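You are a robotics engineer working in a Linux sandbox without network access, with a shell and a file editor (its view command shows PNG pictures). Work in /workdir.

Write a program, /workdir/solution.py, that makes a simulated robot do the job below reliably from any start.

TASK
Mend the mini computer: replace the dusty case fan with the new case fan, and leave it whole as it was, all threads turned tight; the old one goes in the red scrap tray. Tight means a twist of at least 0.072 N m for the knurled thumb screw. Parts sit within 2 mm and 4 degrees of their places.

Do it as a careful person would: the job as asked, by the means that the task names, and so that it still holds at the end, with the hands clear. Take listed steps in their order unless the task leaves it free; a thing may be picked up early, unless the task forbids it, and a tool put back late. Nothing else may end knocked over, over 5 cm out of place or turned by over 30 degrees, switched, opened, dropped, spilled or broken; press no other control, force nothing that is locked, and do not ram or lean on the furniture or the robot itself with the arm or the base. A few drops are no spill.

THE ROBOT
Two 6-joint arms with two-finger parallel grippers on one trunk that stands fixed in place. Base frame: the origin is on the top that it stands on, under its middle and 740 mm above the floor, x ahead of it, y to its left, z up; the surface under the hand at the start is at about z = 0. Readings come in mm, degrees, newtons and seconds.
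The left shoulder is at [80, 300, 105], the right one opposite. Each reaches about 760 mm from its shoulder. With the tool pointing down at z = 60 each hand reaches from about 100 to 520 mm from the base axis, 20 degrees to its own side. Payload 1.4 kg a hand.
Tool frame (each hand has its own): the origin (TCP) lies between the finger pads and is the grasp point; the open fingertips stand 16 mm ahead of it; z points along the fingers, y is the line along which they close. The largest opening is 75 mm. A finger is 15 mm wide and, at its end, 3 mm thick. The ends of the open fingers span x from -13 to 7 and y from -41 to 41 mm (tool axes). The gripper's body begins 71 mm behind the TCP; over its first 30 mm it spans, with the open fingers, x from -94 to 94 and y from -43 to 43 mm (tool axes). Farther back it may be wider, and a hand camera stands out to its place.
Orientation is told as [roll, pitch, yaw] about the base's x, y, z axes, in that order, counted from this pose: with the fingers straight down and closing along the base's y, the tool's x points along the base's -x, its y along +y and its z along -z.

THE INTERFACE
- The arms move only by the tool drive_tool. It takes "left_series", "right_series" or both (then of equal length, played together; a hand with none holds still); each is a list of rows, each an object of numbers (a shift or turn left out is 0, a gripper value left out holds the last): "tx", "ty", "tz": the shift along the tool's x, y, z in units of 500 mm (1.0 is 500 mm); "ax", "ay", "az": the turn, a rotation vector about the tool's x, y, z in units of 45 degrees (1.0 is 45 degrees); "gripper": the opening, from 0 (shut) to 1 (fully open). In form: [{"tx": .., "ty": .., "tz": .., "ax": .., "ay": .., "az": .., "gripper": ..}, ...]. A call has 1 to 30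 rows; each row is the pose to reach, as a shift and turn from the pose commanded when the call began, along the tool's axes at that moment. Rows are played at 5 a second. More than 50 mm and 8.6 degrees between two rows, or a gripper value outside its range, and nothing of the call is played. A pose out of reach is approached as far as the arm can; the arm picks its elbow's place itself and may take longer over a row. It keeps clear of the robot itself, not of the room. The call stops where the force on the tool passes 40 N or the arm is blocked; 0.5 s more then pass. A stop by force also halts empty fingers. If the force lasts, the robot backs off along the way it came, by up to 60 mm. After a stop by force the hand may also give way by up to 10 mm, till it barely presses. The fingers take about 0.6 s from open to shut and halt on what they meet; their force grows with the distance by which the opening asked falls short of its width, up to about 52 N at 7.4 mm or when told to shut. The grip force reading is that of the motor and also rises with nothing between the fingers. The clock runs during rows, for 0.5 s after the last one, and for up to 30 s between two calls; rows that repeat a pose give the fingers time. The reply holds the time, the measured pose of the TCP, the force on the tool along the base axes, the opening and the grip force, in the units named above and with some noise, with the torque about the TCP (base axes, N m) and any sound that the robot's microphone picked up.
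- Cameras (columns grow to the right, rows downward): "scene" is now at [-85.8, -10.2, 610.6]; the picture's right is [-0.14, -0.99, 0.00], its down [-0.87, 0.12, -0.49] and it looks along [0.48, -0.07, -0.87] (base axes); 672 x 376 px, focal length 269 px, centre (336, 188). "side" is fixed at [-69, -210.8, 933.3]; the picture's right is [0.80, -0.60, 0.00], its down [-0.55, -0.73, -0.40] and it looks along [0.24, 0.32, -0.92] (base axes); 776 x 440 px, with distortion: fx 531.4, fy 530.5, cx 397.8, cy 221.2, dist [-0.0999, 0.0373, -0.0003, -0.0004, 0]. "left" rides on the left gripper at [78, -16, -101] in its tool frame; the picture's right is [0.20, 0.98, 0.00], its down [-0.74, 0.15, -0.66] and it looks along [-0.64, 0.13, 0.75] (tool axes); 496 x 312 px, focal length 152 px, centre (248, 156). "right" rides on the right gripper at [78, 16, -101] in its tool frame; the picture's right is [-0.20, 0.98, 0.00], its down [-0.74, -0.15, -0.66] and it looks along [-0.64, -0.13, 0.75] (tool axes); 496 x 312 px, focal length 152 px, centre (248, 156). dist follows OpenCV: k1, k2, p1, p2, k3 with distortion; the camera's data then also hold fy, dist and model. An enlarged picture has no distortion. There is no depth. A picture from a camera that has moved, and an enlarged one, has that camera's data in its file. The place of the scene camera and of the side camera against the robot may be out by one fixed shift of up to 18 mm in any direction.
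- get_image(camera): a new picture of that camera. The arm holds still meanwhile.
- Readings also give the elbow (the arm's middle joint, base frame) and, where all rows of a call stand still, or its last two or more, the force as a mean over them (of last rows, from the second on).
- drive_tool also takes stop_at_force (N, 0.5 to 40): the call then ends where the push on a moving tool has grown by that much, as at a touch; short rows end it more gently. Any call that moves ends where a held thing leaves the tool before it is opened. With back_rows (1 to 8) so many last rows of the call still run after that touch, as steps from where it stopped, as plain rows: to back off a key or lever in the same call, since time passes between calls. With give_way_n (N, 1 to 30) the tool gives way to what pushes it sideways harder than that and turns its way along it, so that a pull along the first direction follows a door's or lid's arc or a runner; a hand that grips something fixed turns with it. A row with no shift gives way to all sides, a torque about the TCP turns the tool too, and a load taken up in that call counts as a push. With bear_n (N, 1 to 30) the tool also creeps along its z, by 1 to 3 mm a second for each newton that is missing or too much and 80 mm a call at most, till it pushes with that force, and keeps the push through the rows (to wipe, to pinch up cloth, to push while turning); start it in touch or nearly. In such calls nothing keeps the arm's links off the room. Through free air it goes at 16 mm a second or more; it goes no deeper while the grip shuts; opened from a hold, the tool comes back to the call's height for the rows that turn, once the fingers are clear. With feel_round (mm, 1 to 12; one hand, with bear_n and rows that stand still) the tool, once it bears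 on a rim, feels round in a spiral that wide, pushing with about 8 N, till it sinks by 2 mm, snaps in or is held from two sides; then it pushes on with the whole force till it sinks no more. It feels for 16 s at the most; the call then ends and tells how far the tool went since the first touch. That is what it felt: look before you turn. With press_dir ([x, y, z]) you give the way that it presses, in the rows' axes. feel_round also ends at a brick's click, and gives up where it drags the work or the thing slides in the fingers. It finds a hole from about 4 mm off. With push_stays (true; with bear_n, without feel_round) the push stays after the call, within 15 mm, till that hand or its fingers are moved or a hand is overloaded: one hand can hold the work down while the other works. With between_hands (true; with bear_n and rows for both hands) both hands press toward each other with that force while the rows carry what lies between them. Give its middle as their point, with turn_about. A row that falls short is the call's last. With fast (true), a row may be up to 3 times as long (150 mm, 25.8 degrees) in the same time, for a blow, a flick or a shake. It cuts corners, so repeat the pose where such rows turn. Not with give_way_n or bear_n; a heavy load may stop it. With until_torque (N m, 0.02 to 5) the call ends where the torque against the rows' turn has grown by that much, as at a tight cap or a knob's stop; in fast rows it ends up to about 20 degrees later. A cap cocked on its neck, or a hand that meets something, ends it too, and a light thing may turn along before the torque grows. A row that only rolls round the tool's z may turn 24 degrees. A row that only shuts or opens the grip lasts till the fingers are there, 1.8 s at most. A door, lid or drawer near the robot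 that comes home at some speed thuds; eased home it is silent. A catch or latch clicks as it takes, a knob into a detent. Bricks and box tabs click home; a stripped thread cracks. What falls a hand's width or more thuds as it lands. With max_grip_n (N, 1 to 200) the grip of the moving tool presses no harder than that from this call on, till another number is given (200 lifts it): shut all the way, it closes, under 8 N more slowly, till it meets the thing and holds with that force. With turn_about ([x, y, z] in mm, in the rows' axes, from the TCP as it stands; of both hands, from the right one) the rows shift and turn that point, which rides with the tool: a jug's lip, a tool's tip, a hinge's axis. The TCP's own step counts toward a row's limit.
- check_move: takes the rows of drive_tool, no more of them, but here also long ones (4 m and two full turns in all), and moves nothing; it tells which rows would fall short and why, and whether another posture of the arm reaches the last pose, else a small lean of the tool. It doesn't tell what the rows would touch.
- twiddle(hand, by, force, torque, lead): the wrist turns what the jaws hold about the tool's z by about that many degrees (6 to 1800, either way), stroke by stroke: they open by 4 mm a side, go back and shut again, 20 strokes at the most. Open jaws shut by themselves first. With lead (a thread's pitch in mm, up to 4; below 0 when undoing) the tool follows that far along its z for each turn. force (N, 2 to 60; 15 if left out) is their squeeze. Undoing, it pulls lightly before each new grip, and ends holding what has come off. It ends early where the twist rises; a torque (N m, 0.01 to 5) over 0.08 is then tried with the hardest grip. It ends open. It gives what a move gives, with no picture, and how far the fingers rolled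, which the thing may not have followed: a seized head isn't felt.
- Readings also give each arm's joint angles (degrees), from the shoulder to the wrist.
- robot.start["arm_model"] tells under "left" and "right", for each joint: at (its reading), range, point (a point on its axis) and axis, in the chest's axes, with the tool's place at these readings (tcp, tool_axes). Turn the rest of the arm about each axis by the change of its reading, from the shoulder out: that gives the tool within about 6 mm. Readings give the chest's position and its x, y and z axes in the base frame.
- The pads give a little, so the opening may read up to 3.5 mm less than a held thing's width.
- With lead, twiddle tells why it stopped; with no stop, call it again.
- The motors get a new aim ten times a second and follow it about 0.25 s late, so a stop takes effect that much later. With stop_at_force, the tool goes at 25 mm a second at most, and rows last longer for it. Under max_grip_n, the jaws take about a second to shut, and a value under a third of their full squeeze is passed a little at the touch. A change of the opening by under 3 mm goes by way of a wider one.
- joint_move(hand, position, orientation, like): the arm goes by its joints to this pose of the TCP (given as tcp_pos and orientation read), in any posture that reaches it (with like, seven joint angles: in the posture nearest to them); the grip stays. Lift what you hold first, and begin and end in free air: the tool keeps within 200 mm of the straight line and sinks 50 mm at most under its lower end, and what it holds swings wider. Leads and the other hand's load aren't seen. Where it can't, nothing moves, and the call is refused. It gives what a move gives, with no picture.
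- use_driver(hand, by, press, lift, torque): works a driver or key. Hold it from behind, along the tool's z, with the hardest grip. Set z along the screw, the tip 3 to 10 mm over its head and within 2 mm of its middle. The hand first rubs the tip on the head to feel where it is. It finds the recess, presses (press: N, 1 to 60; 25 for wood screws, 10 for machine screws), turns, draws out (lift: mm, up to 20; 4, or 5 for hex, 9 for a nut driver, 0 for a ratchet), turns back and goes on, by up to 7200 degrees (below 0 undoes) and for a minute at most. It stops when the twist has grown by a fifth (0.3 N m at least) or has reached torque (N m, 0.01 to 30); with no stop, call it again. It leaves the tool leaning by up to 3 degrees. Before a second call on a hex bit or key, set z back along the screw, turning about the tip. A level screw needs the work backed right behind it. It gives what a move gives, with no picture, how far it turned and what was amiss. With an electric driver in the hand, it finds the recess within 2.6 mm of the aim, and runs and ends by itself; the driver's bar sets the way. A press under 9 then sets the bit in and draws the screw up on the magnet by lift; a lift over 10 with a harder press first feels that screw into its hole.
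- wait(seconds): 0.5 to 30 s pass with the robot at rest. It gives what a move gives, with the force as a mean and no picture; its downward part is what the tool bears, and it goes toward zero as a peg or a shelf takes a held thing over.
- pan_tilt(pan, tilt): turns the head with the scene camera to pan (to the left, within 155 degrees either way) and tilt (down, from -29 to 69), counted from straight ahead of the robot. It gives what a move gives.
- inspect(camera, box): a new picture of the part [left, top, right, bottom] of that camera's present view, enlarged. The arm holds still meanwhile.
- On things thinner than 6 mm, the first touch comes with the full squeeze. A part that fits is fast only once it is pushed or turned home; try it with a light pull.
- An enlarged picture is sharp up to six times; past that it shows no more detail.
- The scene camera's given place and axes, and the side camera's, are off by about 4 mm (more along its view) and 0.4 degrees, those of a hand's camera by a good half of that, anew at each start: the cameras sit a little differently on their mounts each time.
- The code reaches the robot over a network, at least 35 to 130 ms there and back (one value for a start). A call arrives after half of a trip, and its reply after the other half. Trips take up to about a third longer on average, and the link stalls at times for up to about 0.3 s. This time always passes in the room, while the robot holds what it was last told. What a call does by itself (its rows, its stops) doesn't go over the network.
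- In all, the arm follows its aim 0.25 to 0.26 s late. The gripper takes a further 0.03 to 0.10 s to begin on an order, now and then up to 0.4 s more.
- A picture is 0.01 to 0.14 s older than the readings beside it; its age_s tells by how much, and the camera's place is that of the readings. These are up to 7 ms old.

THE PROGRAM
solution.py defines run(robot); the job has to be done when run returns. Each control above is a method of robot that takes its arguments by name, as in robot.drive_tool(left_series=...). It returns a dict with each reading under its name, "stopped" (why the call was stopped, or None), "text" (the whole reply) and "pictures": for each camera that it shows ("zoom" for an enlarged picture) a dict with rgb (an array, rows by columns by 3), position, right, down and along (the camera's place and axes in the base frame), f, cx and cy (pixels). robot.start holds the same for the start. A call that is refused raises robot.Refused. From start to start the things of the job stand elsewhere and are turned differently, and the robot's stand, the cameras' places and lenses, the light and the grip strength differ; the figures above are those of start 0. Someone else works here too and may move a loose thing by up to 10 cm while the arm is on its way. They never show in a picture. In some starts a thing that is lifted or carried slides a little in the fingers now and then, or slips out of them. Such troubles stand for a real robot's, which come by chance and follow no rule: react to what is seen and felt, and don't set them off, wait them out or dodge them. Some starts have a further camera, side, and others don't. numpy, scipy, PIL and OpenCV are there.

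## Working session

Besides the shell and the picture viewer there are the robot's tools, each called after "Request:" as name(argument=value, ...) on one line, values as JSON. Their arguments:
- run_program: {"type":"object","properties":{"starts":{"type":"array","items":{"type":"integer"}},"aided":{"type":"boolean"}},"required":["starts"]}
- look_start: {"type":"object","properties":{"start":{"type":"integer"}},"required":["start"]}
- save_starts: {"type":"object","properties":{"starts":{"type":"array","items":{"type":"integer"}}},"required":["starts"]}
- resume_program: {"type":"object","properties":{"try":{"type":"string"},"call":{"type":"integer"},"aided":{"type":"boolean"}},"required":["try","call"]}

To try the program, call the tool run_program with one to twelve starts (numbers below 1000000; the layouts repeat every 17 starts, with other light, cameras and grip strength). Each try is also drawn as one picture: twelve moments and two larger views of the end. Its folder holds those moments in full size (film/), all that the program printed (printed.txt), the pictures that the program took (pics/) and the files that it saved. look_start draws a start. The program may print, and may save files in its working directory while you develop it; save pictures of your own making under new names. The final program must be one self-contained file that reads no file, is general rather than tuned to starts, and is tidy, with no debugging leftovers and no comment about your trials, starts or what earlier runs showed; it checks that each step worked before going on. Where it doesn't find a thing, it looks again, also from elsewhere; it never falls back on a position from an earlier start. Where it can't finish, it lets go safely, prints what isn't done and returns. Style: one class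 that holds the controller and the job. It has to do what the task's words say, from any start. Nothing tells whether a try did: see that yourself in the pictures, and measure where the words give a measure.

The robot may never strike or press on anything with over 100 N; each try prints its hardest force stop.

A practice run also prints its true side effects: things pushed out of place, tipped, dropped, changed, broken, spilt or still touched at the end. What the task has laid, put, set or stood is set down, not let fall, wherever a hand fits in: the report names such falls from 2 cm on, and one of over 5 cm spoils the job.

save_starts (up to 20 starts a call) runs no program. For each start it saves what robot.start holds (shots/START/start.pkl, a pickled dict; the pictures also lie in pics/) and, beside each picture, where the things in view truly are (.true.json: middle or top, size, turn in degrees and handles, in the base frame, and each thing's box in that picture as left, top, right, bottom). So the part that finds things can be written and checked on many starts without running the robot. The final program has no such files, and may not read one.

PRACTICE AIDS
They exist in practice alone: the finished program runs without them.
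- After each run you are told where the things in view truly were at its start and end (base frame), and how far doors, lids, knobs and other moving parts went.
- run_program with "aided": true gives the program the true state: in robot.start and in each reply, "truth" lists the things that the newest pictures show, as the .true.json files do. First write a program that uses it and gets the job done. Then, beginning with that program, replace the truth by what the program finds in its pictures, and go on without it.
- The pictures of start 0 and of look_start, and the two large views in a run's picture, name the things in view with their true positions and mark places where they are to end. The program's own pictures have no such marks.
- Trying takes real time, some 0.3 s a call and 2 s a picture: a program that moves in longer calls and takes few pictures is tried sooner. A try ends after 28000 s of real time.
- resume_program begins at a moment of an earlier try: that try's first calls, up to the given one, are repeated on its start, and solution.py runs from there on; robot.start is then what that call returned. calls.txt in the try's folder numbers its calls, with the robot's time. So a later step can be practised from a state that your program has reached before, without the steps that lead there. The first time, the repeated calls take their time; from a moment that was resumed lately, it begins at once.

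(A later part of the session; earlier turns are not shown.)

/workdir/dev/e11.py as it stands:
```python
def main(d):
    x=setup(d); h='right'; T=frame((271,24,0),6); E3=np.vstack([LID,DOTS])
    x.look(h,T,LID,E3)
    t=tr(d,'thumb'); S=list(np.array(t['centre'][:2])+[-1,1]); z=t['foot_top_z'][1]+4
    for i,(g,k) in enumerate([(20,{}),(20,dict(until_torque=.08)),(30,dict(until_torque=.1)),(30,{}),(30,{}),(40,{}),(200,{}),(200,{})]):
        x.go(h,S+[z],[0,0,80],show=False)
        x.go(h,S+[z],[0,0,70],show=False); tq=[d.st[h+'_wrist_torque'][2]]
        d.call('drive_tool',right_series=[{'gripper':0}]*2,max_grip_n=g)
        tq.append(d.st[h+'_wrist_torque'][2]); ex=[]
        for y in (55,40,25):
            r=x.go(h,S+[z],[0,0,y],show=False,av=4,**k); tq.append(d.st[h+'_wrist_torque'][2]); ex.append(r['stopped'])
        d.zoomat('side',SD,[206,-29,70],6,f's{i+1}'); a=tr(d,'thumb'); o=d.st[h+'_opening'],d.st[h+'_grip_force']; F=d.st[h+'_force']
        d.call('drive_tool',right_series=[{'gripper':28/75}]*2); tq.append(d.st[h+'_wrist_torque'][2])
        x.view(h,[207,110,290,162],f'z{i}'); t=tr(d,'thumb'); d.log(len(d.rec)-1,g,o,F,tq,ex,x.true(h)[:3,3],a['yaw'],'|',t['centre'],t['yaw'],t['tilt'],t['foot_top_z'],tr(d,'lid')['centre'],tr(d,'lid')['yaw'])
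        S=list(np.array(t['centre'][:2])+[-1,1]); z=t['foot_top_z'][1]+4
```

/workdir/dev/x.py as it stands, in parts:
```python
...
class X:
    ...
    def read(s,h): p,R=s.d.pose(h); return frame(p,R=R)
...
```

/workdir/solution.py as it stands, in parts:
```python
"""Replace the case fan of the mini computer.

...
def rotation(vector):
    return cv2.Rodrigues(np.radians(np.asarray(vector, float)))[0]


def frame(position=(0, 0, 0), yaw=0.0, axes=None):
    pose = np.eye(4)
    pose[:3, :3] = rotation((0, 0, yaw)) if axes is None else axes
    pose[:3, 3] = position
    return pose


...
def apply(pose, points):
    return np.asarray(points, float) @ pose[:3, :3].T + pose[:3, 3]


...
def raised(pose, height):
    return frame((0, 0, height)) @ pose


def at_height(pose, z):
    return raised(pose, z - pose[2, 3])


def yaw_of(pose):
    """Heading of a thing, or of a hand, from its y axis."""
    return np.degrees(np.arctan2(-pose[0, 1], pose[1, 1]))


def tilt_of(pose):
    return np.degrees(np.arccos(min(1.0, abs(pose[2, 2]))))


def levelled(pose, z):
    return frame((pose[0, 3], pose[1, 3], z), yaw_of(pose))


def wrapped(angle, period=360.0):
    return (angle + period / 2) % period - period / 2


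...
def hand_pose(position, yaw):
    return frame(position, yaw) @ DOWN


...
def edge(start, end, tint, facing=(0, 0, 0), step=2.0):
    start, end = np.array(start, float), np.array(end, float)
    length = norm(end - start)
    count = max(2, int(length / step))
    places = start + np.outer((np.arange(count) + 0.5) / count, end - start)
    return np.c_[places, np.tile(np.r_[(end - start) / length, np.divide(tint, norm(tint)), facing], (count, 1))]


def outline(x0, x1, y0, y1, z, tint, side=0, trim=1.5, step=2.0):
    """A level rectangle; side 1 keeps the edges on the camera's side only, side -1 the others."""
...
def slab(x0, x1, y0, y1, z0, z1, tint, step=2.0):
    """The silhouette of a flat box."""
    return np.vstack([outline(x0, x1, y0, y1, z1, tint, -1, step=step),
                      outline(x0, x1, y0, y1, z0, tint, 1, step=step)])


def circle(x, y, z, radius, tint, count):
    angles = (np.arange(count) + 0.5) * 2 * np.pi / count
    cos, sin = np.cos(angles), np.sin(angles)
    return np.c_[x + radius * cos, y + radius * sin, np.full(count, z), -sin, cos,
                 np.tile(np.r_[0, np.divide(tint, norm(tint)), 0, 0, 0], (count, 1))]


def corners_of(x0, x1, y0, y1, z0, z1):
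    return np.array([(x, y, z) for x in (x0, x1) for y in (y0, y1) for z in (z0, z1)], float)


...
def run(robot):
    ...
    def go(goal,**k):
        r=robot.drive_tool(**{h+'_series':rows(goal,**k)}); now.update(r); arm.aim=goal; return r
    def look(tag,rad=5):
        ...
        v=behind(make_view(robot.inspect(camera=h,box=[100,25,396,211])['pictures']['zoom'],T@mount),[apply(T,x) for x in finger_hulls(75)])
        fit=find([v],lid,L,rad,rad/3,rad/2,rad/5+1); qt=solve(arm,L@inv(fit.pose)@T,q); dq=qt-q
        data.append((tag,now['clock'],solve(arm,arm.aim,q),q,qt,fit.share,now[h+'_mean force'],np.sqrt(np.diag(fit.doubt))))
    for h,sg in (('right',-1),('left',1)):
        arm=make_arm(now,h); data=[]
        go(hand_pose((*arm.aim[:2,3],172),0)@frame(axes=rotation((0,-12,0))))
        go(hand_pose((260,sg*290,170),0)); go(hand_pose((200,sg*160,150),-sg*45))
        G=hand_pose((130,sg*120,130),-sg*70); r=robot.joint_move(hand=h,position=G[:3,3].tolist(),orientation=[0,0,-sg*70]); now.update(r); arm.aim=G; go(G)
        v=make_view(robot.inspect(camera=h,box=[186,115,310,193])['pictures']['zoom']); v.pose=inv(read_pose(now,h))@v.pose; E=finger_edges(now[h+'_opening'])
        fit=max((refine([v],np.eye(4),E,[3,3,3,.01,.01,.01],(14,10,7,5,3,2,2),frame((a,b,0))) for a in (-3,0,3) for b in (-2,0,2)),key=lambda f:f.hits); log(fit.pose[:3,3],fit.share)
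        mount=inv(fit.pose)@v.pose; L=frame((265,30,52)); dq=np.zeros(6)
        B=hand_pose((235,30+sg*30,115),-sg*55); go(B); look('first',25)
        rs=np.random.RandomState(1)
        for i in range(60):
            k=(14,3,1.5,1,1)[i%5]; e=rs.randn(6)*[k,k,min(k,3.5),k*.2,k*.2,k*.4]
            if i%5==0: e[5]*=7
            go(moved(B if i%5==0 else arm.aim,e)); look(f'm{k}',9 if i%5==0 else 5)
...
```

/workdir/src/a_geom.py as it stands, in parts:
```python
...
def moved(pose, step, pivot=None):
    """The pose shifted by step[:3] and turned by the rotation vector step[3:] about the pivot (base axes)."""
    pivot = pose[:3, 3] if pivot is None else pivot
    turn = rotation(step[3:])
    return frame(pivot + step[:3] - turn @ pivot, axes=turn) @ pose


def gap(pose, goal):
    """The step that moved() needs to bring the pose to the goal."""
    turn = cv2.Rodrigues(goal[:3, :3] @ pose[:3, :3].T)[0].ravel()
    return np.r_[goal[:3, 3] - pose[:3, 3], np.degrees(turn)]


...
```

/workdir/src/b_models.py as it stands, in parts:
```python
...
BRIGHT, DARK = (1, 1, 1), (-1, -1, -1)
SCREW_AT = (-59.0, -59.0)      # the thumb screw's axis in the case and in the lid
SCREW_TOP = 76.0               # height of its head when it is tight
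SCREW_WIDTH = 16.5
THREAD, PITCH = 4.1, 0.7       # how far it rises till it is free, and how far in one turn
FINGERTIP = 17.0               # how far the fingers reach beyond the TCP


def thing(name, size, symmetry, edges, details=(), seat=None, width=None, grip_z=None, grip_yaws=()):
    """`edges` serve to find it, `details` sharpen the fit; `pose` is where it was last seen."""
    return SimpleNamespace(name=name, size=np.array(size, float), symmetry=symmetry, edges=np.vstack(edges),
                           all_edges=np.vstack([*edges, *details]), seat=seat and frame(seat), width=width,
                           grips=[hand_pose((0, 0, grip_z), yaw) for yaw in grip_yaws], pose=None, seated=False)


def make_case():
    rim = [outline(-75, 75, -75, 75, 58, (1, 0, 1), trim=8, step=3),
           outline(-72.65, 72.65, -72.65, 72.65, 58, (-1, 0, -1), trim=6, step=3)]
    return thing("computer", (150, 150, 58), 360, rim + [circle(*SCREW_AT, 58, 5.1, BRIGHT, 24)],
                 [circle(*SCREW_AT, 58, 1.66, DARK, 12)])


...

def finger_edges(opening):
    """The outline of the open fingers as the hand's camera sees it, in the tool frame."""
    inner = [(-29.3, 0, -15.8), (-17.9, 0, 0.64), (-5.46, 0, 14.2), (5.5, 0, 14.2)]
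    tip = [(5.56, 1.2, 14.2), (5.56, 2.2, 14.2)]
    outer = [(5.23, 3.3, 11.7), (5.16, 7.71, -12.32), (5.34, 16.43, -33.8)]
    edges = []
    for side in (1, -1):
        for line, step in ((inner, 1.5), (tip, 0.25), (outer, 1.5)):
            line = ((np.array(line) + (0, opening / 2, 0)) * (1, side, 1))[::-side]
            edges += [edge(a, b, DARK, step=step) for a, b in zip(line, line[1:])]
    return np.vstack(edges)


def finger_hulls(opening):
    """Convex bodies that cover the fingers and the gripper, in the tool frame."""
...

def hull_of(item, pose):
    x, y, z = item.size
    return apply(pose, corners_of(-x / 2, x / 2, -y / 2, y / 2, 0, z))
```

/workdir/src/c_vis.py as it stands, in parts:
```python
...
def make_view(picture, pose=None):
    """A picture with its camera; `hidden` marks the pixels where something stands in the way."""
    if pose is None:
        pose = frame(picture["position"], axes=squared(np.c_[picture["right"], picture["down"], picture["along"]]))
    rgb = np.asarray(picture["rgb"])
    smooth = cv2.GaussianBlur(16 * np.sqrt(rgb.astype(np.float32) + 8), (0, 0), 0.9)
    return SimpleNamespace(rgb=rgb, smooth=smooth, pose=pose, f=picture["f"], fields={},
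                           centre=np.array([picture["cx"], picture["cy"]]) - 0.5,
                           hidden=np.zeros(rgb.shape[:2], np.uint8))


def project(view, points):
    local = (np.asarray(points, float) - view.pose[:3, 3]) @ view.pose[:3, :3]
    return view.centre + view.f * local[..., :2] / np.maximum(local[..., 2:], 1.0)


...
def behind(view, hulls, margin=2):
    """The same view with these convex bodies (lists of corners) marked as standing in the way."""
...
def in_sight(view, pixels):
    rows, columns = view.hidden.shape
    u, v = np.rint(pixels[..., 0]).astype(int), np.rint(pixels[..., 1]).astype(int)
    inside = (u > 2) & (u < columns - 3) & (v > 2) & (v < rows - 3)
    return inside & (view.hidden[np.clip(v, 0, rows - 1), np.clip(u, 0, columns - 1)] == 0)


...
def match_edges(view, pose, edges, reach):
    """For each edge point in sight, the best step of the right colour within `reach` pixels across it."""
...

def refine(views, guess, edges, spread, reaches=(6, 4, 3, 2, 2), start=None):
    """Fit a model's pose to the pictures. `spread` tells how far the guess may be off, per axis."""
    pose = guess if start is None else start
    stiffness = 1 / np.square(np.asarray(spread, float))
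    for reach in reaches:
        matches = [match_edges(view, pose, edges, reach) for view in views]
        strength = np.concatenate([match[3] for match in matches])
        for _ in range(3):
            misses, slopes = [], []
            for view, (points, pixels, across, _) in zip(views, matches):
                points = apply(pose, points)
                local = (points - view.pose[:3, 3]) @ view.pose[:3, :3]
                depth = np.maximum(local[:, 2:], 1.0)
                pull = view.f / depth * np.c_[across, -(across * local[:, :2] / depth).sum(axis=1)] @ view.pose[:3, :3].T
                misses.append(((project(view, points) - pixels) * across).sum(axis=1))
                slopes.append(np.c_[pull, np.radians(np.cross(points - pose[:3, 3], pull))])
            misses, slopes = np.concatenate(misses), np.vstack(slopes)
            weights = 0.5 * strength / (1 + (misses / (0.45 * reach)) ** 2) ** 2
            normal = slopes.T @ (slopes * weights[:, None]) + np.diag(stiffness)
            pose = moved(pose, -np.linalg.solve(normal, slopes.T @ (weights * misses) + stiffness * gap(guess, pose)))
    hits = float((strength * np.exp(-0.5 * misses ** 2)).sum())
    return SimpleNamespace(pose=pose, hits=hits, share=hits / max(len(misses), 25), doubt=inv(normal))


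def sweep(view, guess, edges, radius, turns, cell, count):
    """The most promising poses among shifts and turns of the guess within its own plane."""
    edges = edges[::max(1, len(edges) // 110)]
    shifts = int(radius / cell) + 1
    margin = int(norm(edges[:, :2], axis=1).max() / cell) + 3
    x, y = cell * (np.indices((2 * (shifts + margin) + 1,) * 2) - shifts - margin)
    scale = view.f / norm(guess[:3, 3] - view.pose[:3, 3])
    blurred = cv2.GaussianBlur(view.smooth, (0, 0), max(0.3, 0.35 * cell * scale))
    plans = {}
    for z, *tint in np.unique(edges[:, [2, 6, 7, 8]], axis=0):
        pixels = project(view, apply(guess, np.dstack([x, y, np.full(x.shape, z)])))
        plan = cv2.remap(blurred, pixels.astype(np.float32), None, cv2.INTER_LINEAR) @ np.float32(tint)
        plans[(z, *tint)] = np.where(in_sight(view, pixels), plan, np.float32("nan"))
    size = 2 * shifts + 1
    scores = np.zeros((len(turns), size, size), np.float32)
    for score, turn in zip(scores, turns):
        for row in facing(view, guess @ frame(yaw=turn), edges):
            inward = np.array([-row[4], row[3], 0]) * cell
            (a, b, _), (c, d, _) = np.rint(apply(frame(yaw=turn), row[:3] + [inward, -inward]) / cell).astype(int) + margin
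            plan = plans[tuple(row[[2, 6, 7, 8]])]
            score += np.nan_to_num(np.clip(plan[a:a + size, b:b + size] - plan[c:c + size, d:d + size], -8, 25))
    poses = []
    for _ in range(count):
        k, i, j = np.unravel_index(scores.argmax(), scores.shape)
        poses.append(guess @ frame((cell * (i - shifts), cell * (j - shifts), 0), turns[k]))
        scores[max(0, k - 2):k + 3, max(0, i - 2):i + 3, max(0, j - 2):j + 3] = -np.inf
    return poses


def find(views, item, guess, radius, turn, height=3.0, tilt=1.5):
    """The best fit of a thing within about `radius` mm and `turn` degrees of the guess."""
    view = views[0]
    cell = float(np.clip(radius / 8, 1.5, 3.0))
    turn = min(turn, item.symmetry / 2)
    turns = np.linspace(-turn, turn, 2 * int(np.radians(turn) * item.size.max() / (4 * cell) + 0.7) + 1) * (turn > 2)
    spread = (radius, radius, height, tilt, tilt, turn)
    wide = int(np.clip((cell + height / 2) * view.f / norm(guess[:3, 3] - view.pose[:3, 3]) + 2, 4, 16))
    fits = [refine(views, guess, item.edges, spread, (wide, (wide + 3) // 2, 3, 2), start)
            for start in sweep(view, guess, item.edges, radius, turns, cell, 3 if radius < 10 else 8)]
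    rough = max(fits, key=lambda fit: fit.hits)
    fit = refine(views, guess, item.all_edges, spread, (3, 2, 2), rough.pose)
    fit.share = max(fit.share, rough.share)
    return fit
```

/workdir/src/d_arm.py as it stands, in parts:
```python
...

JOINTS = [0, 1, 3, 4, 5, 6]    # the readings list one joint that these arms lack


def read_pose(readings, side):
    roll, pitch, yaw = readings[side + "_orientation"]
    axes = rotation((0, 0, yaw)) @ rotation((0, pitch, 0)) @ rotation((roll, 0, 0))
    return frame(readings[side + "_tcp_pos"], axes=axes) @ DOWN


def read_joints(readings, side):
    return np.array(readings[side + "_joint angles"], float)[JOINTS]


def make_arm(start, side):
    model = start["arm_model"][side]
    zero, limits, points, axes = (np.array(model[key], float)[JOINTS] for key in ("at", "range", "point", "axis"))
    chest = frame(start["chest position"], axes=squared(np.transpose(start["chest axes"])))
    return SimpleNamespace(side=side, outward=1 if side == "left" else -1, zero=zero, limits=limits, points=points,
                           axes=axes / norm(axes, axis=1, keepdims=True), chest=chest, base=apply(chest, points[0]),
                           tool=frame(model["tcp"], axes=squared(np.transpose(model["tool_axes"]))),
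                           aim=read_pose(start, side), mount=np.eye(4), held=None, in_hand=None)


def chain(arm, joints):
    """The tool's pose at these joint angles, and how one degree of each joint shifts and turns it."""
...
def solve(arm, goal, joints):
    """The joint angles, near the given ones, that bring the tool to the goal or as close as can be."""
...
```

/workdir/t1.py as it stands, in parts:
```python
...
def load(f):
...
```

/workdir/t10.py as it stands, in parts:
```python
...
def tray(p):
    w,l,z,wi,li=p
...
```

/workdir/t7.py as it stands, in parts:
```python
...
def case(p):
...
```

```bash
cd /workdir && cat > t14.py <<'E'
from lib import *
from scipy.optimize import least_squares
PLAY=np.array([.14,.06,.02,.06,.08,.05]); FR=np.array([.06,.2,.11,.3,.44,.47])
def hyst(x,b):
    y=x.copy()
    for i in range(1,len(x)): y[i]=np.clip(y[i-1],x[i]-abs(b),x[i]+abs(b))
    return y
for run in glob.glob('runs/015*'):
  for h,(arm,data) in pickle.load(open(run+'/data.pkl','rb')).items():
    c,q,t=(np.array([d[k] for d in data]) for k in (2,3,4)); T=[chain(arm,x)[0] for x in t]; l=hyst(q,PLAY)
    J=np.array([chain(arm,x)[1] for x in q]); e=np.einsum('nij,nj->ni',J,hyst(c,FR)-q); print(run,h,'jitter joints',(hyst(c,FR)-q).std(0),'autocorr',np.array([np.corrcoef(e[1:,i],e[:-1,i])[0,1] for i in range(6)]))
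    F=np.array([d[6] for d in data]); print('   F',F.mean(0),F.std(0),abs(F).max(0))
    for name,idx in (('d',range(6)),('d+case',[*range(6),12,13,17]),('d+case+mountrot',[*range(6),9,10,11,12,13,17]),('+tool',[*range(12),12,13,17]),('all',range(18))):
        idx=list(idx)
        def res(x):
            p=np.zeros(18); p[idx]=x
            return np.array([gap(moved(chain(arm,a+p[:6])[0]@moved(np.eye(4),p[6:12]),p[12:],np.array([265,30,60])),b) for a,b in zip(l,T)])
        r=least_squares(lambda x:np.r_[(res(x)*[1,1,1,3,3,3]).ravel(),x*.1],np.zeros(len(idx))); print('  ',name.ljust(16),np.sqrt((res(r.x)**2).mean(0)),r.x)
E
python3 t14.py
```

```text
runs/015_start10 right jitter joints [0.09 0.15 0.25 0.27 0.1  0.13] autocorr [ 0.21  0.17  0.49 -0.04  0.15  0.26]
   F [ 0.03 -0.1  -0.59] [2.82 4.77 1.87] [4.71 7.86 3.34]
   d                [0.47 0.43 0.62 0.12 0.24 0.11] [ 1.32 -0.38  1.36 -1.57  2.69  3.1 ]
   d+case           [0.49 0.45 0.47 0.12 0.24 0.11] [ 1.27  0.18  0.56 -1.35  2.68  2.88 -1.49 -1.97 -0.18]
   d+case+mountrot  [0.48 0.45 0.52 0.11 0.09 0.11] [ 1.33  0.33  0.39 -1.05  2.83  2.88 -0.21 -0.31  0.06 -1.25 -1.51 -0.2 ]
   +tool            [0.37 0.3  0.47 0.09 0.09 0.11] [ 1.21  0.85  0.28 -1.5   2.8   1.47  1.13  0.83 -2.82 -0.19 -0.32  0.71 -2.15 -2.69 -0.84]
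   all              [0.32 0.23 0.25 0.09 0.07 0.07] [ 0.74  0.98  0.16 -1.15  1.83  1.38  0.98  0.63 -3.31 -0.18 -0.39  0.77 -1.34 -1.81 -0.01 -0.24 -0.99 -0.42]
runs/015_start10 left jitter joints [0.1  0.19 0.24 0.15 0.16 0.22] autocorr [0.33 0.19 0.38 0.16 0.55 0.47]
   F [ 0.04 -0.3  -0.37] [2.87 3.84 1.72] [4.65 6.32 2.91]
   d                [0.67 0.53 0.66 0.13 0.22 0.12] [ 1.04  0.34  0.48 -0.63  2.01 -1.23]
   d+case           [0.58 0.53 0.69 0.12 0.21 0.12] [ 1.01 -0.17  1.13 -0.78  2.02 -1.75  1.11 -1.9   0.5 ]
   d+case+mountrot  [0.59 0.53 0.66 0.11 0.18 0.12] [ 0.94 -0.13  1.07 -0.73  1.84 -1.7  -0.22 -0.05 -0.    1.16 -1.85  0.37]
   +tool            [0.39 0.36 0.65 0.12 0.18 0.12] [ 0.87  0.31  1.5  -1.61  1.84 -1.15  0.74  0.51 -4.36 -0.23 -0.04  0.77  0.31 -0.83  0.53]
   all              [0.38 0.34 0.32 0.12 0.16 0.08] [ 0.02  1.17  1.   -0.9   0.41 -1.37  0.7   0.63 -5.5  -0.26 -0.12  0.9   1.47 -2.02  1.68  0.01 -1.75  0.  ]
runs/015_start3 right jitter joints [0.11 0.19 0.29 0.27 0.13 0.16] autocorr [0.55 0.52 0.48 0.22 0.26 0.21]
   F [-0.17 -0.46 -0.64] [2.96 4.7  1.93] [5.16 7.74 3.22]
   d                [0.45 0.59 0.86 0.22 0.26 0.09] [ 0.4  -1.23  2.39 -2.44 -1.37  0.75]
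   d+case           [0.42 0.47 0.36 0.21 0.25 0.09] [ 0.35  0.24  0.31 -1.84 -1.39  0.1  -3.47 -5.29 -0.61]
   d+case+mountrot  [0.42 0.47 0.45 0.09 0.09 0.08] [ 0.52  0.24  0.3  -1.75 -1.    0.28 -0.49 -0.08  0.05 -3.33 -4.96 -0.54]
   +tool            [0.34 0.32 0.39 0.08 0.08 0.08] [ 0.45  0.77  0.17 -2.13 -1.03 -0.14  1.09  0.11 -2.79 -0.48 -0.09 -0.21 -4.15 -6.09 -1.16]
   all              [0.27 0.23 0.19 0.07 0.07 0.07] [ 0.04  0.66 -0.37 -1.32 -1.85 -0.18  0.9  -0.08 -4.   -0.45 -0.14 -0.22 -3.33 -5.09 -4.28 -0.33 -0.77 -0.83]
runs/015_start3 left jitter joints [0.11 0.2  0.22 0.15 0.11 0.14] autocorr [0.23 0.45 0.21 0.26 0.2  0.38]
   F [ 0.15 -0.5  -0.35] [2.57 3.4  1.56] [4.4  6.26 2.85]
   d                [0.61 0.43 0.51 0.14 0.23 0.11] [ 0.63  0.69  0.17 -0.06  1.69 -0.19]
   d+case           [0.57 0.43 0.53 0.14 0.23 0.11] [ 0.62  0.5   0.42 -0.12  1.7  -0.41  0.42 -0.72  0.22]
   d+case+mountrot  [0.56 0.42 0.55 0.11 0.22 0.1 ] [ 0.7   0.43  0.49 -0.22  1.79 -0.61  0.12  0.13 -0.34  0.34 -0.65  0.15]
   +tool            [0.4  0.27 0.53 0.11 0.22 0.1 ] [ 0.65  0.76  1.23 -1.29  1.78 -0.27  0.46  0.3  -5.09  0.11  0.13  0.07 -0.22  0.18  0.18]
   all              [0.32 0.24 0.28 0.12 0.22 0.09] [-0.02  1.15  0.44 -0.32  0.7  -0.43  0.41  0.38 -6.42  0.09  0.08  0.19  0.56 -0.64 -2.4   0.18 -1.21 -0.23]
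```

```bash
cd /workdir && python3 - <<'E'
import re
s=open('src/b_models.py').read()
a=s.index('def thing('); b=s.index('def finger_edges')
s=s[:a]+'''def thing(name, size, symmetry, looks, details=(), seat=None, entry=0, width=0, grip_z=0, grip_yaws=()):
    """`looks` are its edges against different grounds, `details` sharpen a fit that is nearly right.

    `seat` is its place in the case, and pins or a lip guide it over the last `entry` mm down to there.
    """
    return SimpleNamespace(name=name, size=np.array(size, float), symmetry=symmetry, details=list(details),
                           looks=[np.vstack(look) for look in looks], seat=seat and frame(seat), entry=entry,
                           width=width, grips=[hand_pose((0, 0, grip_z), yaw) for yaw in grip_yaws], pose=None)


def make_case():
    edges = [outline(-75, 75, -75, 75, 58, (1, 0, 1), trim=8, step=3),
             outline(-72.65, 72.65, -72.65, 72.65, 58, (-1, 0, -1), trim=6, step=3),
             circle(*SCREW_AT, 58, 5.1, BRIGHT, 24)]
    return thing("computer", (150, 150, 58), 360, [edges], [circle(*SCREW_AT, 58, 1.66, DARK, 12)], seat=(0, 0, 0))


def make_lid():
    dots = [circle(5.27 * (i - 3.5), 5.27 * (j - 3.5), 20.4, 1.6, DARK, 4)
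            for i in range(8) for j in range(8) if {i, j} & {0, 7}]
    return thing("lid", (150, 150, 8), 360, [[slab(-75, 75, -75, 75, 6, 8, (-0.3, -1, -0.3), step=3)]], dots,
                 seat=(0, 0, 52), entry=8, width=48, grip_z=28, grip_yaws=(0, 90, 180, 270))


def make_screw():
    return thing("thumb screw", (16.5, 16.5, 26), 0, [[circle(0, 0, 26, 7.8, BRIGHT, 36)]], seat=(*SCREW_AT, 50),
                 entry=8, width=16, grip_z=32, grip_yaws=range(0, 360, 30))


def make_bridge():
    edges = [outline(-19.1, 19.1, -64.1, 64.1, 3.4, (-0.5, 0, 1), step=3),
             slab(-11.7, 11.7, -39.5, 39.5, 3.4, 13.4, (0, 0, -1), step=3)]
    holes = [circle(0, y, 3.4, 2.3, (0.3, 0, -1), 10) for y in (-56, 56)]
    return thing("drive bridge", (38, 128, 13.5), 180, [edges], holes,
                 seat=(-12, 0, 42.5), entry=8, width=24, grip_z=22.5, grip_yaws=(90, 270))


def make_duct():
    arrow = [(11.6, -4.8), (31.5, -4.8), (31.5, -12.6), (48.1, 0), (31.5, 12.6), (31.5, 4.8), (11.6, 4.8)]
    edges = [outline(-57.2, 57.2, -27, 27, 10, (1, 0, 0), step=3), circle(-30.2, 0, 10, 17.7, (-1, 0, 0), 40)]
    edges += [edge((*a, 10), (*b, 10), (0, 0.5, 1), step=3) for a, b in zip(arrow, arrow[1:] + arrow[:1])]
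    holes = [circle(-30.2 + d, -d, 10, 2.0, (-1, 0, 0), 10) for d in (-20, 20)]
    return thing("air duct", (115, 54, 10), 360, [edges], holes,
                 seat=(8.2, 12, 30), entry=8, width=54, grip_z=19.5, grip_yaws=(0, 180))


def make_fan(name, looks):
    holes = [circle(x, y, 10, 1.8, DARK, 8) for x in (-20, 20) for y in (-20, 20)]
    return thing(name, (50, 50, 10), 90, looks, holes,
                 seat=(-22, 12, 20), entry=18, width=50, grip_z=19.5, grip_yaws=(0, 90, 180, 270))


def make_old_fan():
    wheel = [circle(0, 0, 10, 23, DARK, 40), circle(0, 0, 9.2, 10.45, BRIGHT, 24)]
    return make_fan("dusty fan", [wheel + [outline(-25, 25, -25, 25, 10, (1, 1, 0))],
                                  wheel + [slab(-25, 25, -25, 25, 0, 10, (-1, -0.3, -0.7))]])


def make_new_fan():
    hub = [circle(0, 0, 9.9, 8, (-1, -0.3, 0.3), 32), circle(0, 0, 9.2, 10.45, BRIGHT, 24)]
    return make_fan("new fan", [hub + [slab(-25, 25, -25, 25, 0, 10, DARK)],
                                hub + [outline(-25, 25, -25, 25, 10, (1, -0.5, 1))]])


def make_tray():
    edges = [outline(-49, 49, -59, 59, z, (1, -0.6, 0), side, trim=9, step=3) for z, side in ((29.4, -1), (1, 1))]
    return thing("scrap tray", (100, 120, 30), 180, [edges])


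'''+s[b:]
s=s.replace('''SCREW_TOP = 76.0               # height of its head when it is tight
SCREW_WIDTH = 16.5
''','').replace('FINGERTIP = 17.0               # how far the fingers reach beyond the TCP\n','')
s=s.replace('''def hull_of(item, pose):
    x, y, z = item.size
    return apply(pose, corners_of(-x / 2, x / 2, -y / 2, y / 2, 0, z))
''','''def hull_of(item, pose, margin=0.0):
    x, y = item.size[:2] / 2 + margin
    return apply(pose, corners_of(-x, x, -y, y, 0, item.size[2]))


def alike(item, pose):
    """The poses that cannot be told from this one."""
    return [pose @ frame(yaw=yaw) for yaw in range(0, 360, item.symmetry or 30)]


def nearest(poses, other):
    return min(poses, key=lambda pose: norm(gap(pose, other)))
''')
open('src/b_models.py','w').write(s)
s=open('src/c_vis.py').read()
a=s.index('def find(')
s=s[:a]+'''def find(view, item, guess, radius, turn, height, tilt):
    """The best fit of a thing about a guess that may be off by this much sideways, in yaw, in height and in tilt."""
    cell = float(np.clip(radius / 8, 1.5, 3.0))
    turn = min(turn, item.symmetry / 2)
    turns = np.linspace(-turn, turn, 2 * int(np.radians(turn) * item.size.max() / (4 * cell)) + 3)
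    spread = (radius, radius, height, tilt, tilt, turn + 0.1)
    wide = int(np.clip((cell + height / 2) * view.f / norm(guess[:3, 3] - view.pose[:3, 3]) + 2, 4, 16))
    fits = [refine(view, guess, edges, spread, (wide, (wide + 3) // 2, 3, 2), start) for edges in item.looks
            for start in [guess] + sweep(view, guess, edges, radius, turns, cell, 2 if radius < 10 else 8)]
    rough = max(fits, key=lambda fit: fit.hits)
    fit = refine(view, guess, np.vstack([rough.edges] + item.details), spread, (3, 2, 2), rough.pose)
    fit.share = max(fit.share, rough.share)
    return fit


'''
a=s.index('def refine('); b=s.index('def sweep(')
s=s[:a]+'''def refine(view, guess, edges, spread, reaches, pose):
    """Fit a model's pose to the picture. `spread` tells how far the guess may be off, per axis."""
    stiffness = 1 / np.square(np.asarray(spread, float))
    for reach in reaches:
        places, pixels, across, strength = match_edges(view, pose, edges, reach)
        for _ in range(3):
            points = apply(pose, places)
            local = (points - view.pose[:3, 3]) @ view.pose[:3, :3]
            depth = np.maximum(local[:, 2:], 1.0)
            pull = view.f / depth * np.c_[across, -(across * local[:, :2] / depth).sum(axis=1)] @ view.pose[:3, :3].T
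            slopes = np.c_[pull, np.radians(np.cross(points - pose[:3, 3], pull))]
            misses = ((project(view, points) - pixels) * across).sum(axis=1)
            weights = strength / (1 + (misses / (0.45 * reach)) ** 2) ** 2
            normal = slopes.T @ (slopes * weights[:, None]) + np.diag(stiffness)
            pose = moved(pose, -np.linalg.solve(normal, slopes.T @ (weights * misses) + stiffness * gap(guess, pose)))
    hits = float((strength * np.exp(-0.5 * misses ** 2)).sum())
    return SimpleNamespace(pose=pose, edges=edges, hits=hits, doubt=inv(normal),
                           share=hits / max(len(misses), 0.2 * len(edges)))


'''+s[b:]
s=s.replace(', fields={},',',')
open('src/c_vis.py','w').write(s)
s=open('src/d_arm.py').read()
s=s.replace('''that these arms lack
''','''that these arms lack
FRICTION = np.array([0.06, 0.2, 0.11, 0.3, 0.44, 0.47])    # how far each motor stays behind its aim
PLAY = np.array([0.14, 0.06, 0.02, 0.06, 0.08, 0.05])      # how far each link stays behind its motor
WRIST = (-44, 0, 0)            # the last joint's axis in the tool frame
''')
s=s.replace("aim=read_pose(start, side), mount=np.eye(4), held=None, in_hand=None)","aim=read_pose(start, side), links=read_joints(start, side), lead=np.zeros(6),\n                           mount=inv(read_pose(start, side)) @ make_view(start[\"pictures\"][side]).pose,\n                           held=None, in_hand=None)")
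s+='''def bearing(arm, point):
    """Distance and direction of a point from the arm's base."""
    x, y = point[:2] - arm.base[:2]
    return np.hypot(x, y), np.degrees(np.arctan2(y, x))


def around(arm, reach, direction, z, roll=0.0):
    """A hand pose told from the arm's base."""
    return hand_pose(apply(frame((*arm.base[:2], z), direction), (reach, 0, 0)), direction + roll)


def strain(arm, pose):
    """Near 0 where the arm works at ease, past 1 toward the ends of its range."""
    reach, direction = bearing(arm, apply(pose, WRIST))
    return ((reach - 315) / 125) ** 6 + (wrapped(yaw_of(pose) - direction) / 100) ** 6 + (direction / 115) ** 6


def straight(start, goal, step=20.0):
    way = gap(start, goal)
    count = int(max(norm(way[:3]) / step, norm(way[3:]) / 6)) + 1
    return [moved(start, way * (k + 1) / count) for k in range(count)]


def across_table(arm, start, goal, step):
    """A straight way that keeps off the arm's own base and turns the hand as the wrist can."""
    (near, first), (far, last) = bearing(arm, start[:3, 3]), bearing(arm, goal[:3, 3])
    rolls = wrapped(yaw_of(start) - first), wrapped(yaw_of(goal) - last)
    poses = [start]
    for share in np.linspace(0, 1, 200):
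        point = start[:3, 3] + share * (goal[:3, 3] - start[:3, 3])
        reach, direction = bearing(arm, point)
        pose = around(arm, max(reach, min(near, far, 200)), direction, point[2], np.interp(share, (0, 1), rolls))
        way = gap(poses[-1], pose)
        if norm(way[:3]) > 0.8 * step or norm(way[3:]) > 4.5:
            poses += straight(poses[-1], pose, step)
    return poses[1:] + straight(poses[-1], goal, step)


def rows_for(start, aims):
    rows, turn = [], np.zeros(3)
    for aim in aims:
        step = gap(np.eye(4), inv(start) @ aim)
        turn = step[3:] * (1 - 360 / norm(step[3:]) if norm(step[3:] - turn) > 180 else 1)
        rows.append(dict(zip(("tx", "ty", "tz", "ax", "ay", "az"), np.r_[step[:3] / 500, turn / 45].tolist())))
    return rows


'''
open('src/d_arm.py','w').write(s)
E
cat > src/e_job.py <<'E'
# ---------------------------------------------------------------- the job

HOVER = 106.0                  # height of the TCP on its way across the table
SURE = 0.6                     # share of a model's edges that has to be found in the picture
CELL = 4.0                     # size of a square of the table's map
TABLE = np.dstack([*np.mgrid[-120:600:CELL, -680:680:CELL], np.zeros((180, 340))])
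SLOTS = {"left": slice(0, 6), "right": slice(6, 12), "scene": slice(12, 18), "case": slice(18, 21)}


class FanSwap:
    """Steers the arms by sight and does the job. A step that fails raises RuntimeError."""

    def __init__(self, robot):
        self.robot = robot
        self.now = dict(robot.start)
        self.arms = {side: make_arm(robot.start, side) for side in ("left", "right")}
        self.lenses = {name: make_view(robot.start["pictures"][name]) for name in ("left", "right", "scene")}
        self.case, self.lid, self.screw, self.tray = make_case(), make_lid(), make_screw(), make_tray()
        self.bridge, self.duct, self.old_fan, self.new_fan = make_bridge(), make_duct(), make_old_fan(), make_new_fan()
        self.top = self.lid        # what shows where the computer is: its lid or its open case
        self.heights = None
        # A Kalman filter over the arms' joint errors, the scene camera's error and the case's x, y and yaw.
        self.state = np.zeros(21)
        self.doubt = np.diag(np.square([1.2, 1.2, 1.2, 1.5, 2.5, 2.5] * 2 + [10, 10, 10, 0.4, 0.4, 0.4, 999, 999, 999.0]))

    # ------------------------------------------------------------ moving

    def tool(self, arm):
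        """Where the hand truly is, as far as known."""
        return chain(arm, arm.links + self.state[SLOTS[arm.side]])[0]

    def opening(self, arm):
        return self.now[arm.side + "_opening"]

    def aims_for(self, arm, poses):
        """What to command for these true poses, each joint led by its friction and play; and the last lead."""
        errors, slack = self.state[SLOTS[arm.side]], FRICTION + PLAY
        joints, lead, aims = arm.links, arm.lead, []
        for pose in poses:
            wanted = solve(arm, pose, joints + errors) - errors
            joints, lead = wanted, np.clip(lead + 4 * (wanted - joints), -slack, slack)
            aims.append(chain(arm, joints + lead)[0])
        return aims, lead

    def play(self, arm, rows, **options):
        self.now.update(self.robot.drive_tool(**{arm.side + "_series": rows}, **options))
        motors = solve(arm, read_pose(self.now, arm.side), read_joints(self.now, arm.side))
        arm.links = np.clip(arm.links, motors - PLAY, motors + PLAY)

    def drive(self, arm, poses, settle=3, **options):
        """Take the hand through the poses; tells why it was stopped, if it was."""
        aims, arm.lead = self.aims_for(arm, poses)
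        aims += aims[-1:] * settle
        for first in range(0, len(aims), 30):
            self.play(arm, rows_for(arm.aim, aims[first:first + 30]), **options)
            arm.aim = aims[first:first + 30][-1]
            reached = read_pose(self.now, arm.side)
            if self.now["stopped"] or norm(gap(reached, arm.aim)) > 20:
                arm.aim, arm.lead = reached, np.zeros(6)
                return self.now["stopped"] or "it fell short"
        return None

    def fly(self, arm, poses):
        """Move through free air; half of what the hand misses is taken into account from now on."""
        stopped = self.drive(arm, poses)
        if stopped:
            raise RuntimeError(f"the {arm.side} arm did not arrive: {stopped}")
        arm.aim = moved(arm.aim, 0.5 * gap(poses[-1], self.tool(arm)))

    def glide(self, arm, goal):
        self.fly(arm, straight(self.tool(arm), goal, 12))

    def feel(self, arm, goal, force):
        """Move slowly; tells whether the hand met something on the way."""
        return bool(self.drive(arm, straight(self.tool(arm), goal, 1.5), stop_at_force=force))

    def way_to(self, arm, goal):
        start = self.tool(arm)
        if start[2, 3] > HOVER - 4:
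            return across_table(arm, start, goal, 20 if arm.held else 30)
        above = at_height(start, HOVER)
        return straight(start, above, 12) + [above] * 2 + across_table(arm, above, goal, 20 if arm.held else 30)

    def travel(self, arm, goal):
        """Go to the goal, or to the place above it, high enough to clear what is on the table."""
        self.fly(arm, self.way_to(arm, at_height(goal, max(HOVER, goal[2, 3]))))

    def can_reach(self, arm, goal):
        way = self.way_to(arm, at_height(goal, max(HOVER, goal[2, 3])))
        aims, _ = self.aims_for(arm, way[::4] + [way[-1], goal])
        return "fall short" not in self.robot.check_move(**{arm.side + "_series": rows_for(arm.aim, aims)})["text"]

    def rest(self, arm):
        """Swing the arm out to its side, out of the scene camera's view of the table."""
        goal = around(arm, 200, 70 * arm.outward, 165)
        if norm(gap(self.tool(arm), goal)) > 30:
            self.travel(arm, goal)

    def open_to(self, arm, opening):
        self.play(arm, [{"gripper": min(opening / 75, 1.0)}] * 2)

    def pinch(self, arm, item, force):
        self.play(arm, [{"gripper": 0.0}] * 2, max_grip_n=force)
        return self.grips(arm, item)

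    def grips(self, arm, item):
        return abs(self.opening(arm) - item.width) < 3.5

    # ------------------------------------------------------------ seeing

    def view(self, camera, points=None):
        """A new picture, enlarged about the points; `slopes` tell how the filter's errors move its `pivot`."""
        lens, arm, errors = self.lenses[camera], self.arms.get(camera), self.state[SLOTS[camera]]
        if arm:
            pivot, slopes = chain(arm, arm.links + errors)
            pose, hulls = pivot @ arm.mount, [apply(pivot, hull) for hull in finger_hulls(self.opening(arm))]
        else:
            pose = pivot = moved(lens.pose, errors)
            slopes, hulls = np.eye(6), []
        size = np.array(lens.hidden.shape[::-1], float)
        low, high = np.zeros(2), size
        if points is not None:
            pixels = np.clip(project(SimpleNamespace(**{**vars(lens), "pose": pose}), points), 0, size)
            low, high = pixels.min(axis=0), pixels.max(axis=0)
        half = size / 2 * np.clip(((high - low) / size).max(), 1 / 6, 1)
        middle = np.clip((low + high) / 2, half, size - half)
        picture = self.robot.inspect(camera=camera, box=np.r_[middle - half, middle + half].tolist())["pictures"]["zoom"]
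        view = behind(make_view(picture, pose), hulls)
        view.camera, view.pivot, view.slopes = camera, pivot[:3, 3], slopes
        return view

    def learn(self, view, fit):
        """Feed a sight of the computer to the filter, and correct the view and the fit by what it has learnt."""
        x, y, yaw = self.state[SLOTS["case"]]
        miss = gap(fit.pose, frame((x, y, 0), yaw) @ self.top.seat)
        slopes = np.zeros((6, len(self.state)))
        slopes[:, SLOTS[view.camera]] = view.slopes
        slopes[:3] += np.radians(np.cross(slopes[3:].T, fit.pose[:3, 3] - view.pivot)).T
        slopes[[0, 1, 5], SLOTS["case"]] = -np.eye(3)
        noise = fit.doubt + np.diag(np.square([0.6, 0.6, 0.6, 0.3, 0.3, 0.2]))
        self.doubt[SLOTS[view.camera], SLOTS[view.camera]] += 0.03 ** 2 * np.eye(6) * (view.camera != "scene")
        for slid in (0.05, 3, 100):
            self.case_may_slide(slid)
            spread = slopes @ self.doubt @ slopes.T + noise
            if miss @ np.linalg.solve(spread, miss) < 40:
                gain = self.doubt @ slopes.T @ inv(spread)
                self.state += gain @ miss
                self.doubt -= gain @ spread @ gain.T
                step = view.slopes @ (gain @ miss)[SLOTS[view.camera]]
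                view.pose, fit.pose = moved(view.pose, step, view.pivot), moved(fit.pose, step, view.pivot)
                return

    def case_may_slide(self, distance):
        self.doubt[SLOTS["case"], SLOTS["case"]] += distance ** 2 * np.eye(3)

    def track(self, view, item, leeway=1.0):
        """Fit a thing near where it was last seen; tells whether it is there."""
        fit = find(view, item, item.pose, 6 * leeway, 2 * leeway, 2.5 * leeway, 1.2 * leeway)
        if fit.share < SURE:
            return False
        if item is self.top:
            self.learn(view, fit)
            self.case.pose = fit.pose @ inv(item.seat)
        item.pose = fit.pose
        return True

    def look(self, camera, item, leeways=(1, 4)):
        for leeway in leeways:
            if self.track(self.view(camera, hull_of(item, item.pose, 6 + 6 * leeway)), item, leeway):
                return
        raise RuntimeError(f"the {item.name} is not where it was")

    def outlooks(self):
        """Wide views of the table: the scene camera's first, then the hands' from several places."""
        yield self.view("scene")
        for arm in self.arms.values():
            for direction in (30, -20, -60):
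                self.travel(arm, around(arm, 200, direction * arm.outward, 165))
                yield self.view(arm.side)
            self.rest(arm)

    def search(self, item, levels):
        """Look for a thing all over the table, lying at one of these heights."""
        for view in self.outlooks():
            fits = [find(view, item, frame((240, y, z)), 300, 180, 6, 3) for y in (-280, 280) for z in levels]
            for rough in sorted(fits, key=lambda fit: -fit.hits * fit.share)[:3]:
                near = self.view(view.camera, hull_of(item, rough.pose, 25))
                fit = find(near, item, rough.pose, 10, 10, 12, 10)
                if fit.share > SURE and fit.hits > 0.25 * len(fit.edges):
                    item.pose = fit.pose
                    return self.clear_view()
        raise RuntimeError(f"the {item.name} cannot be found")

    def locate(self, item, levels=(0, 20, 40, 58)):
        """Find a thing with the scene camera, wherever it has got to."""
        if item.pose is None or not self.track(self.view("scene", hull_of(item, item.pose, 25)), item, 2):
            self.search(item, levels)
            if item is self.lid:
                self.orient_lid()
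            if item is self.top:
                self.state[SLOTS["case"]] = *item.pose[:2, 3], yaw_of(item.pose)
                self.case_may_slide(100)
                self.look("scene", item)

    def orient_lid(self):
        """The lid's outline is square: the thumb screw tells which corner is which."""
        view = self.view("scene", hull_of(self.lid, self.lid.pose, 25))
        turned = [self.lid.pose @ frame(yaw=yaw) for yaw in (0, 90, 180, 270)]
        shares = [find(view, self.screw, pose @ inv(self.lid.seat) @ self.screw.seat, 9, 0, 1, 1).share for pose in turned]
        if max(shares) < 0.4:
            raise RuntimeError("the thumb screw is not in the lid")
        self.lid.pose = turned[np.argmax(shares)]

    def clear_view(self):
        for arm in self.arms.values():
            self.rest(arm)

    def survey(self):
        self.clear_view()
        self.locate(self.top, [self.top.seat[2, 3]])
        self.locate(self.tray, [0])

    def map_table(self, item):
        """How high things stand on the table, the item left out; what is not known counts as tall."""
        view = self.view("scene")
        pixels = project(view, TABLE)
        colour = np.log(cv2.remap(view.smooth, pixels.astype(np.float32), None, cv2.INTER_LINEAR) + 1)
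        beyond = [(abs(apply(inv(box.pose), TABLE)) - box.size / 2)[..., :2].max(axis=2) for box in (self.case, self.tray)]
        colour -= np.median(colour[(beyond[0] > 10) & (beyond[0] < 90)], axis=0)
        shade = colour.mean(axis=2)
        bare = (norm(colour - shade[..., None], axis=2) < 0.045) & (abs(shade) < 0.25)
        bare |= ~in_sight(behind(view, [hull_of(item, item.pose)]), pixels)
        self.heights = np.where(bare & in_sight(view, pixels), 0.0, 140.0)
        for distance, rim, floor in zip(beyond, (58, 30), (15, 4)):
            self.heights[distance < CELL] = rim
            self.heights[distance < -3 - CELL] = floor

    # ------------------------------------------------------------ getting ready

    def wake(self, arm):
        """Lift the hand clear, and find from its own fingers how its camera truly sits."""
        self.glide(arm, at_height(self.tool(arm), 172) @ frame(axes=rotation((0, -12, 0))))
        self.open_to(arm, 75)
        self.glide(arm, around(arm, 200, 0, 165))
        edges, brightest = finger_edges(self.opening(arm)), 0
        for direction, roll in ((-20, 0), (-45, -40), (-45, -70), (0, 40), (40, 0), (70, 40)):
            self.travel(arm, around(arm, 200, direction * arm.outward, 165, roll * arm.outward))
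            view = self.view(arm.side, apply(self.tool(arm), corners_of(-35, 12, -58, 58, -25, 20)))
            view.smooth = brightest = np.maximum(brightest, view.smooth)
            view.pose, view.hidden = arm.mount, 0 * view.hidden
            fit = max((refine(view, np.eye(4), edges, (3, 3, 3, 0.01, 0.01, 0.01), (14, 10, 7, 5, 3, 2, 2), frame((x, y, 0)))
                       for x in (-3, 0, 3) for y in (-3, 0, 3)), key=lambda fit: fit.hits)
            if fit.share > 0.85:
                break
        if fit.share < SURE:
            raise RuntimeError(f"the {arm.side} camera does not show its fingers")
        arm.mount = inv(fit.pose) @ arm.mount
        self.rest(arm)

    def calibrate(self, arm):
        """Look at the computer from several sides, so that the filter learns the arm's errors."""
        reach, direction = bearing(arm, self.case.pose[:3, 3])
        reach = min(reach - 20, 350)
        for back, z, roll, leeway in ((20, 130, 0, 5), (0, 115, -75, 2), (0, 115, 75, 2), (80, 150, 0, 2)):
            self.travel(arm, around(arm, reach - back, direction + roll / 15, z, roll))
            self.look(arm.side, self.top, (leeway, 7))
        self.rest(arm)

    # ------------------------------------------------------------ choosing grasps and places

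    def crowding(self, item, hand):
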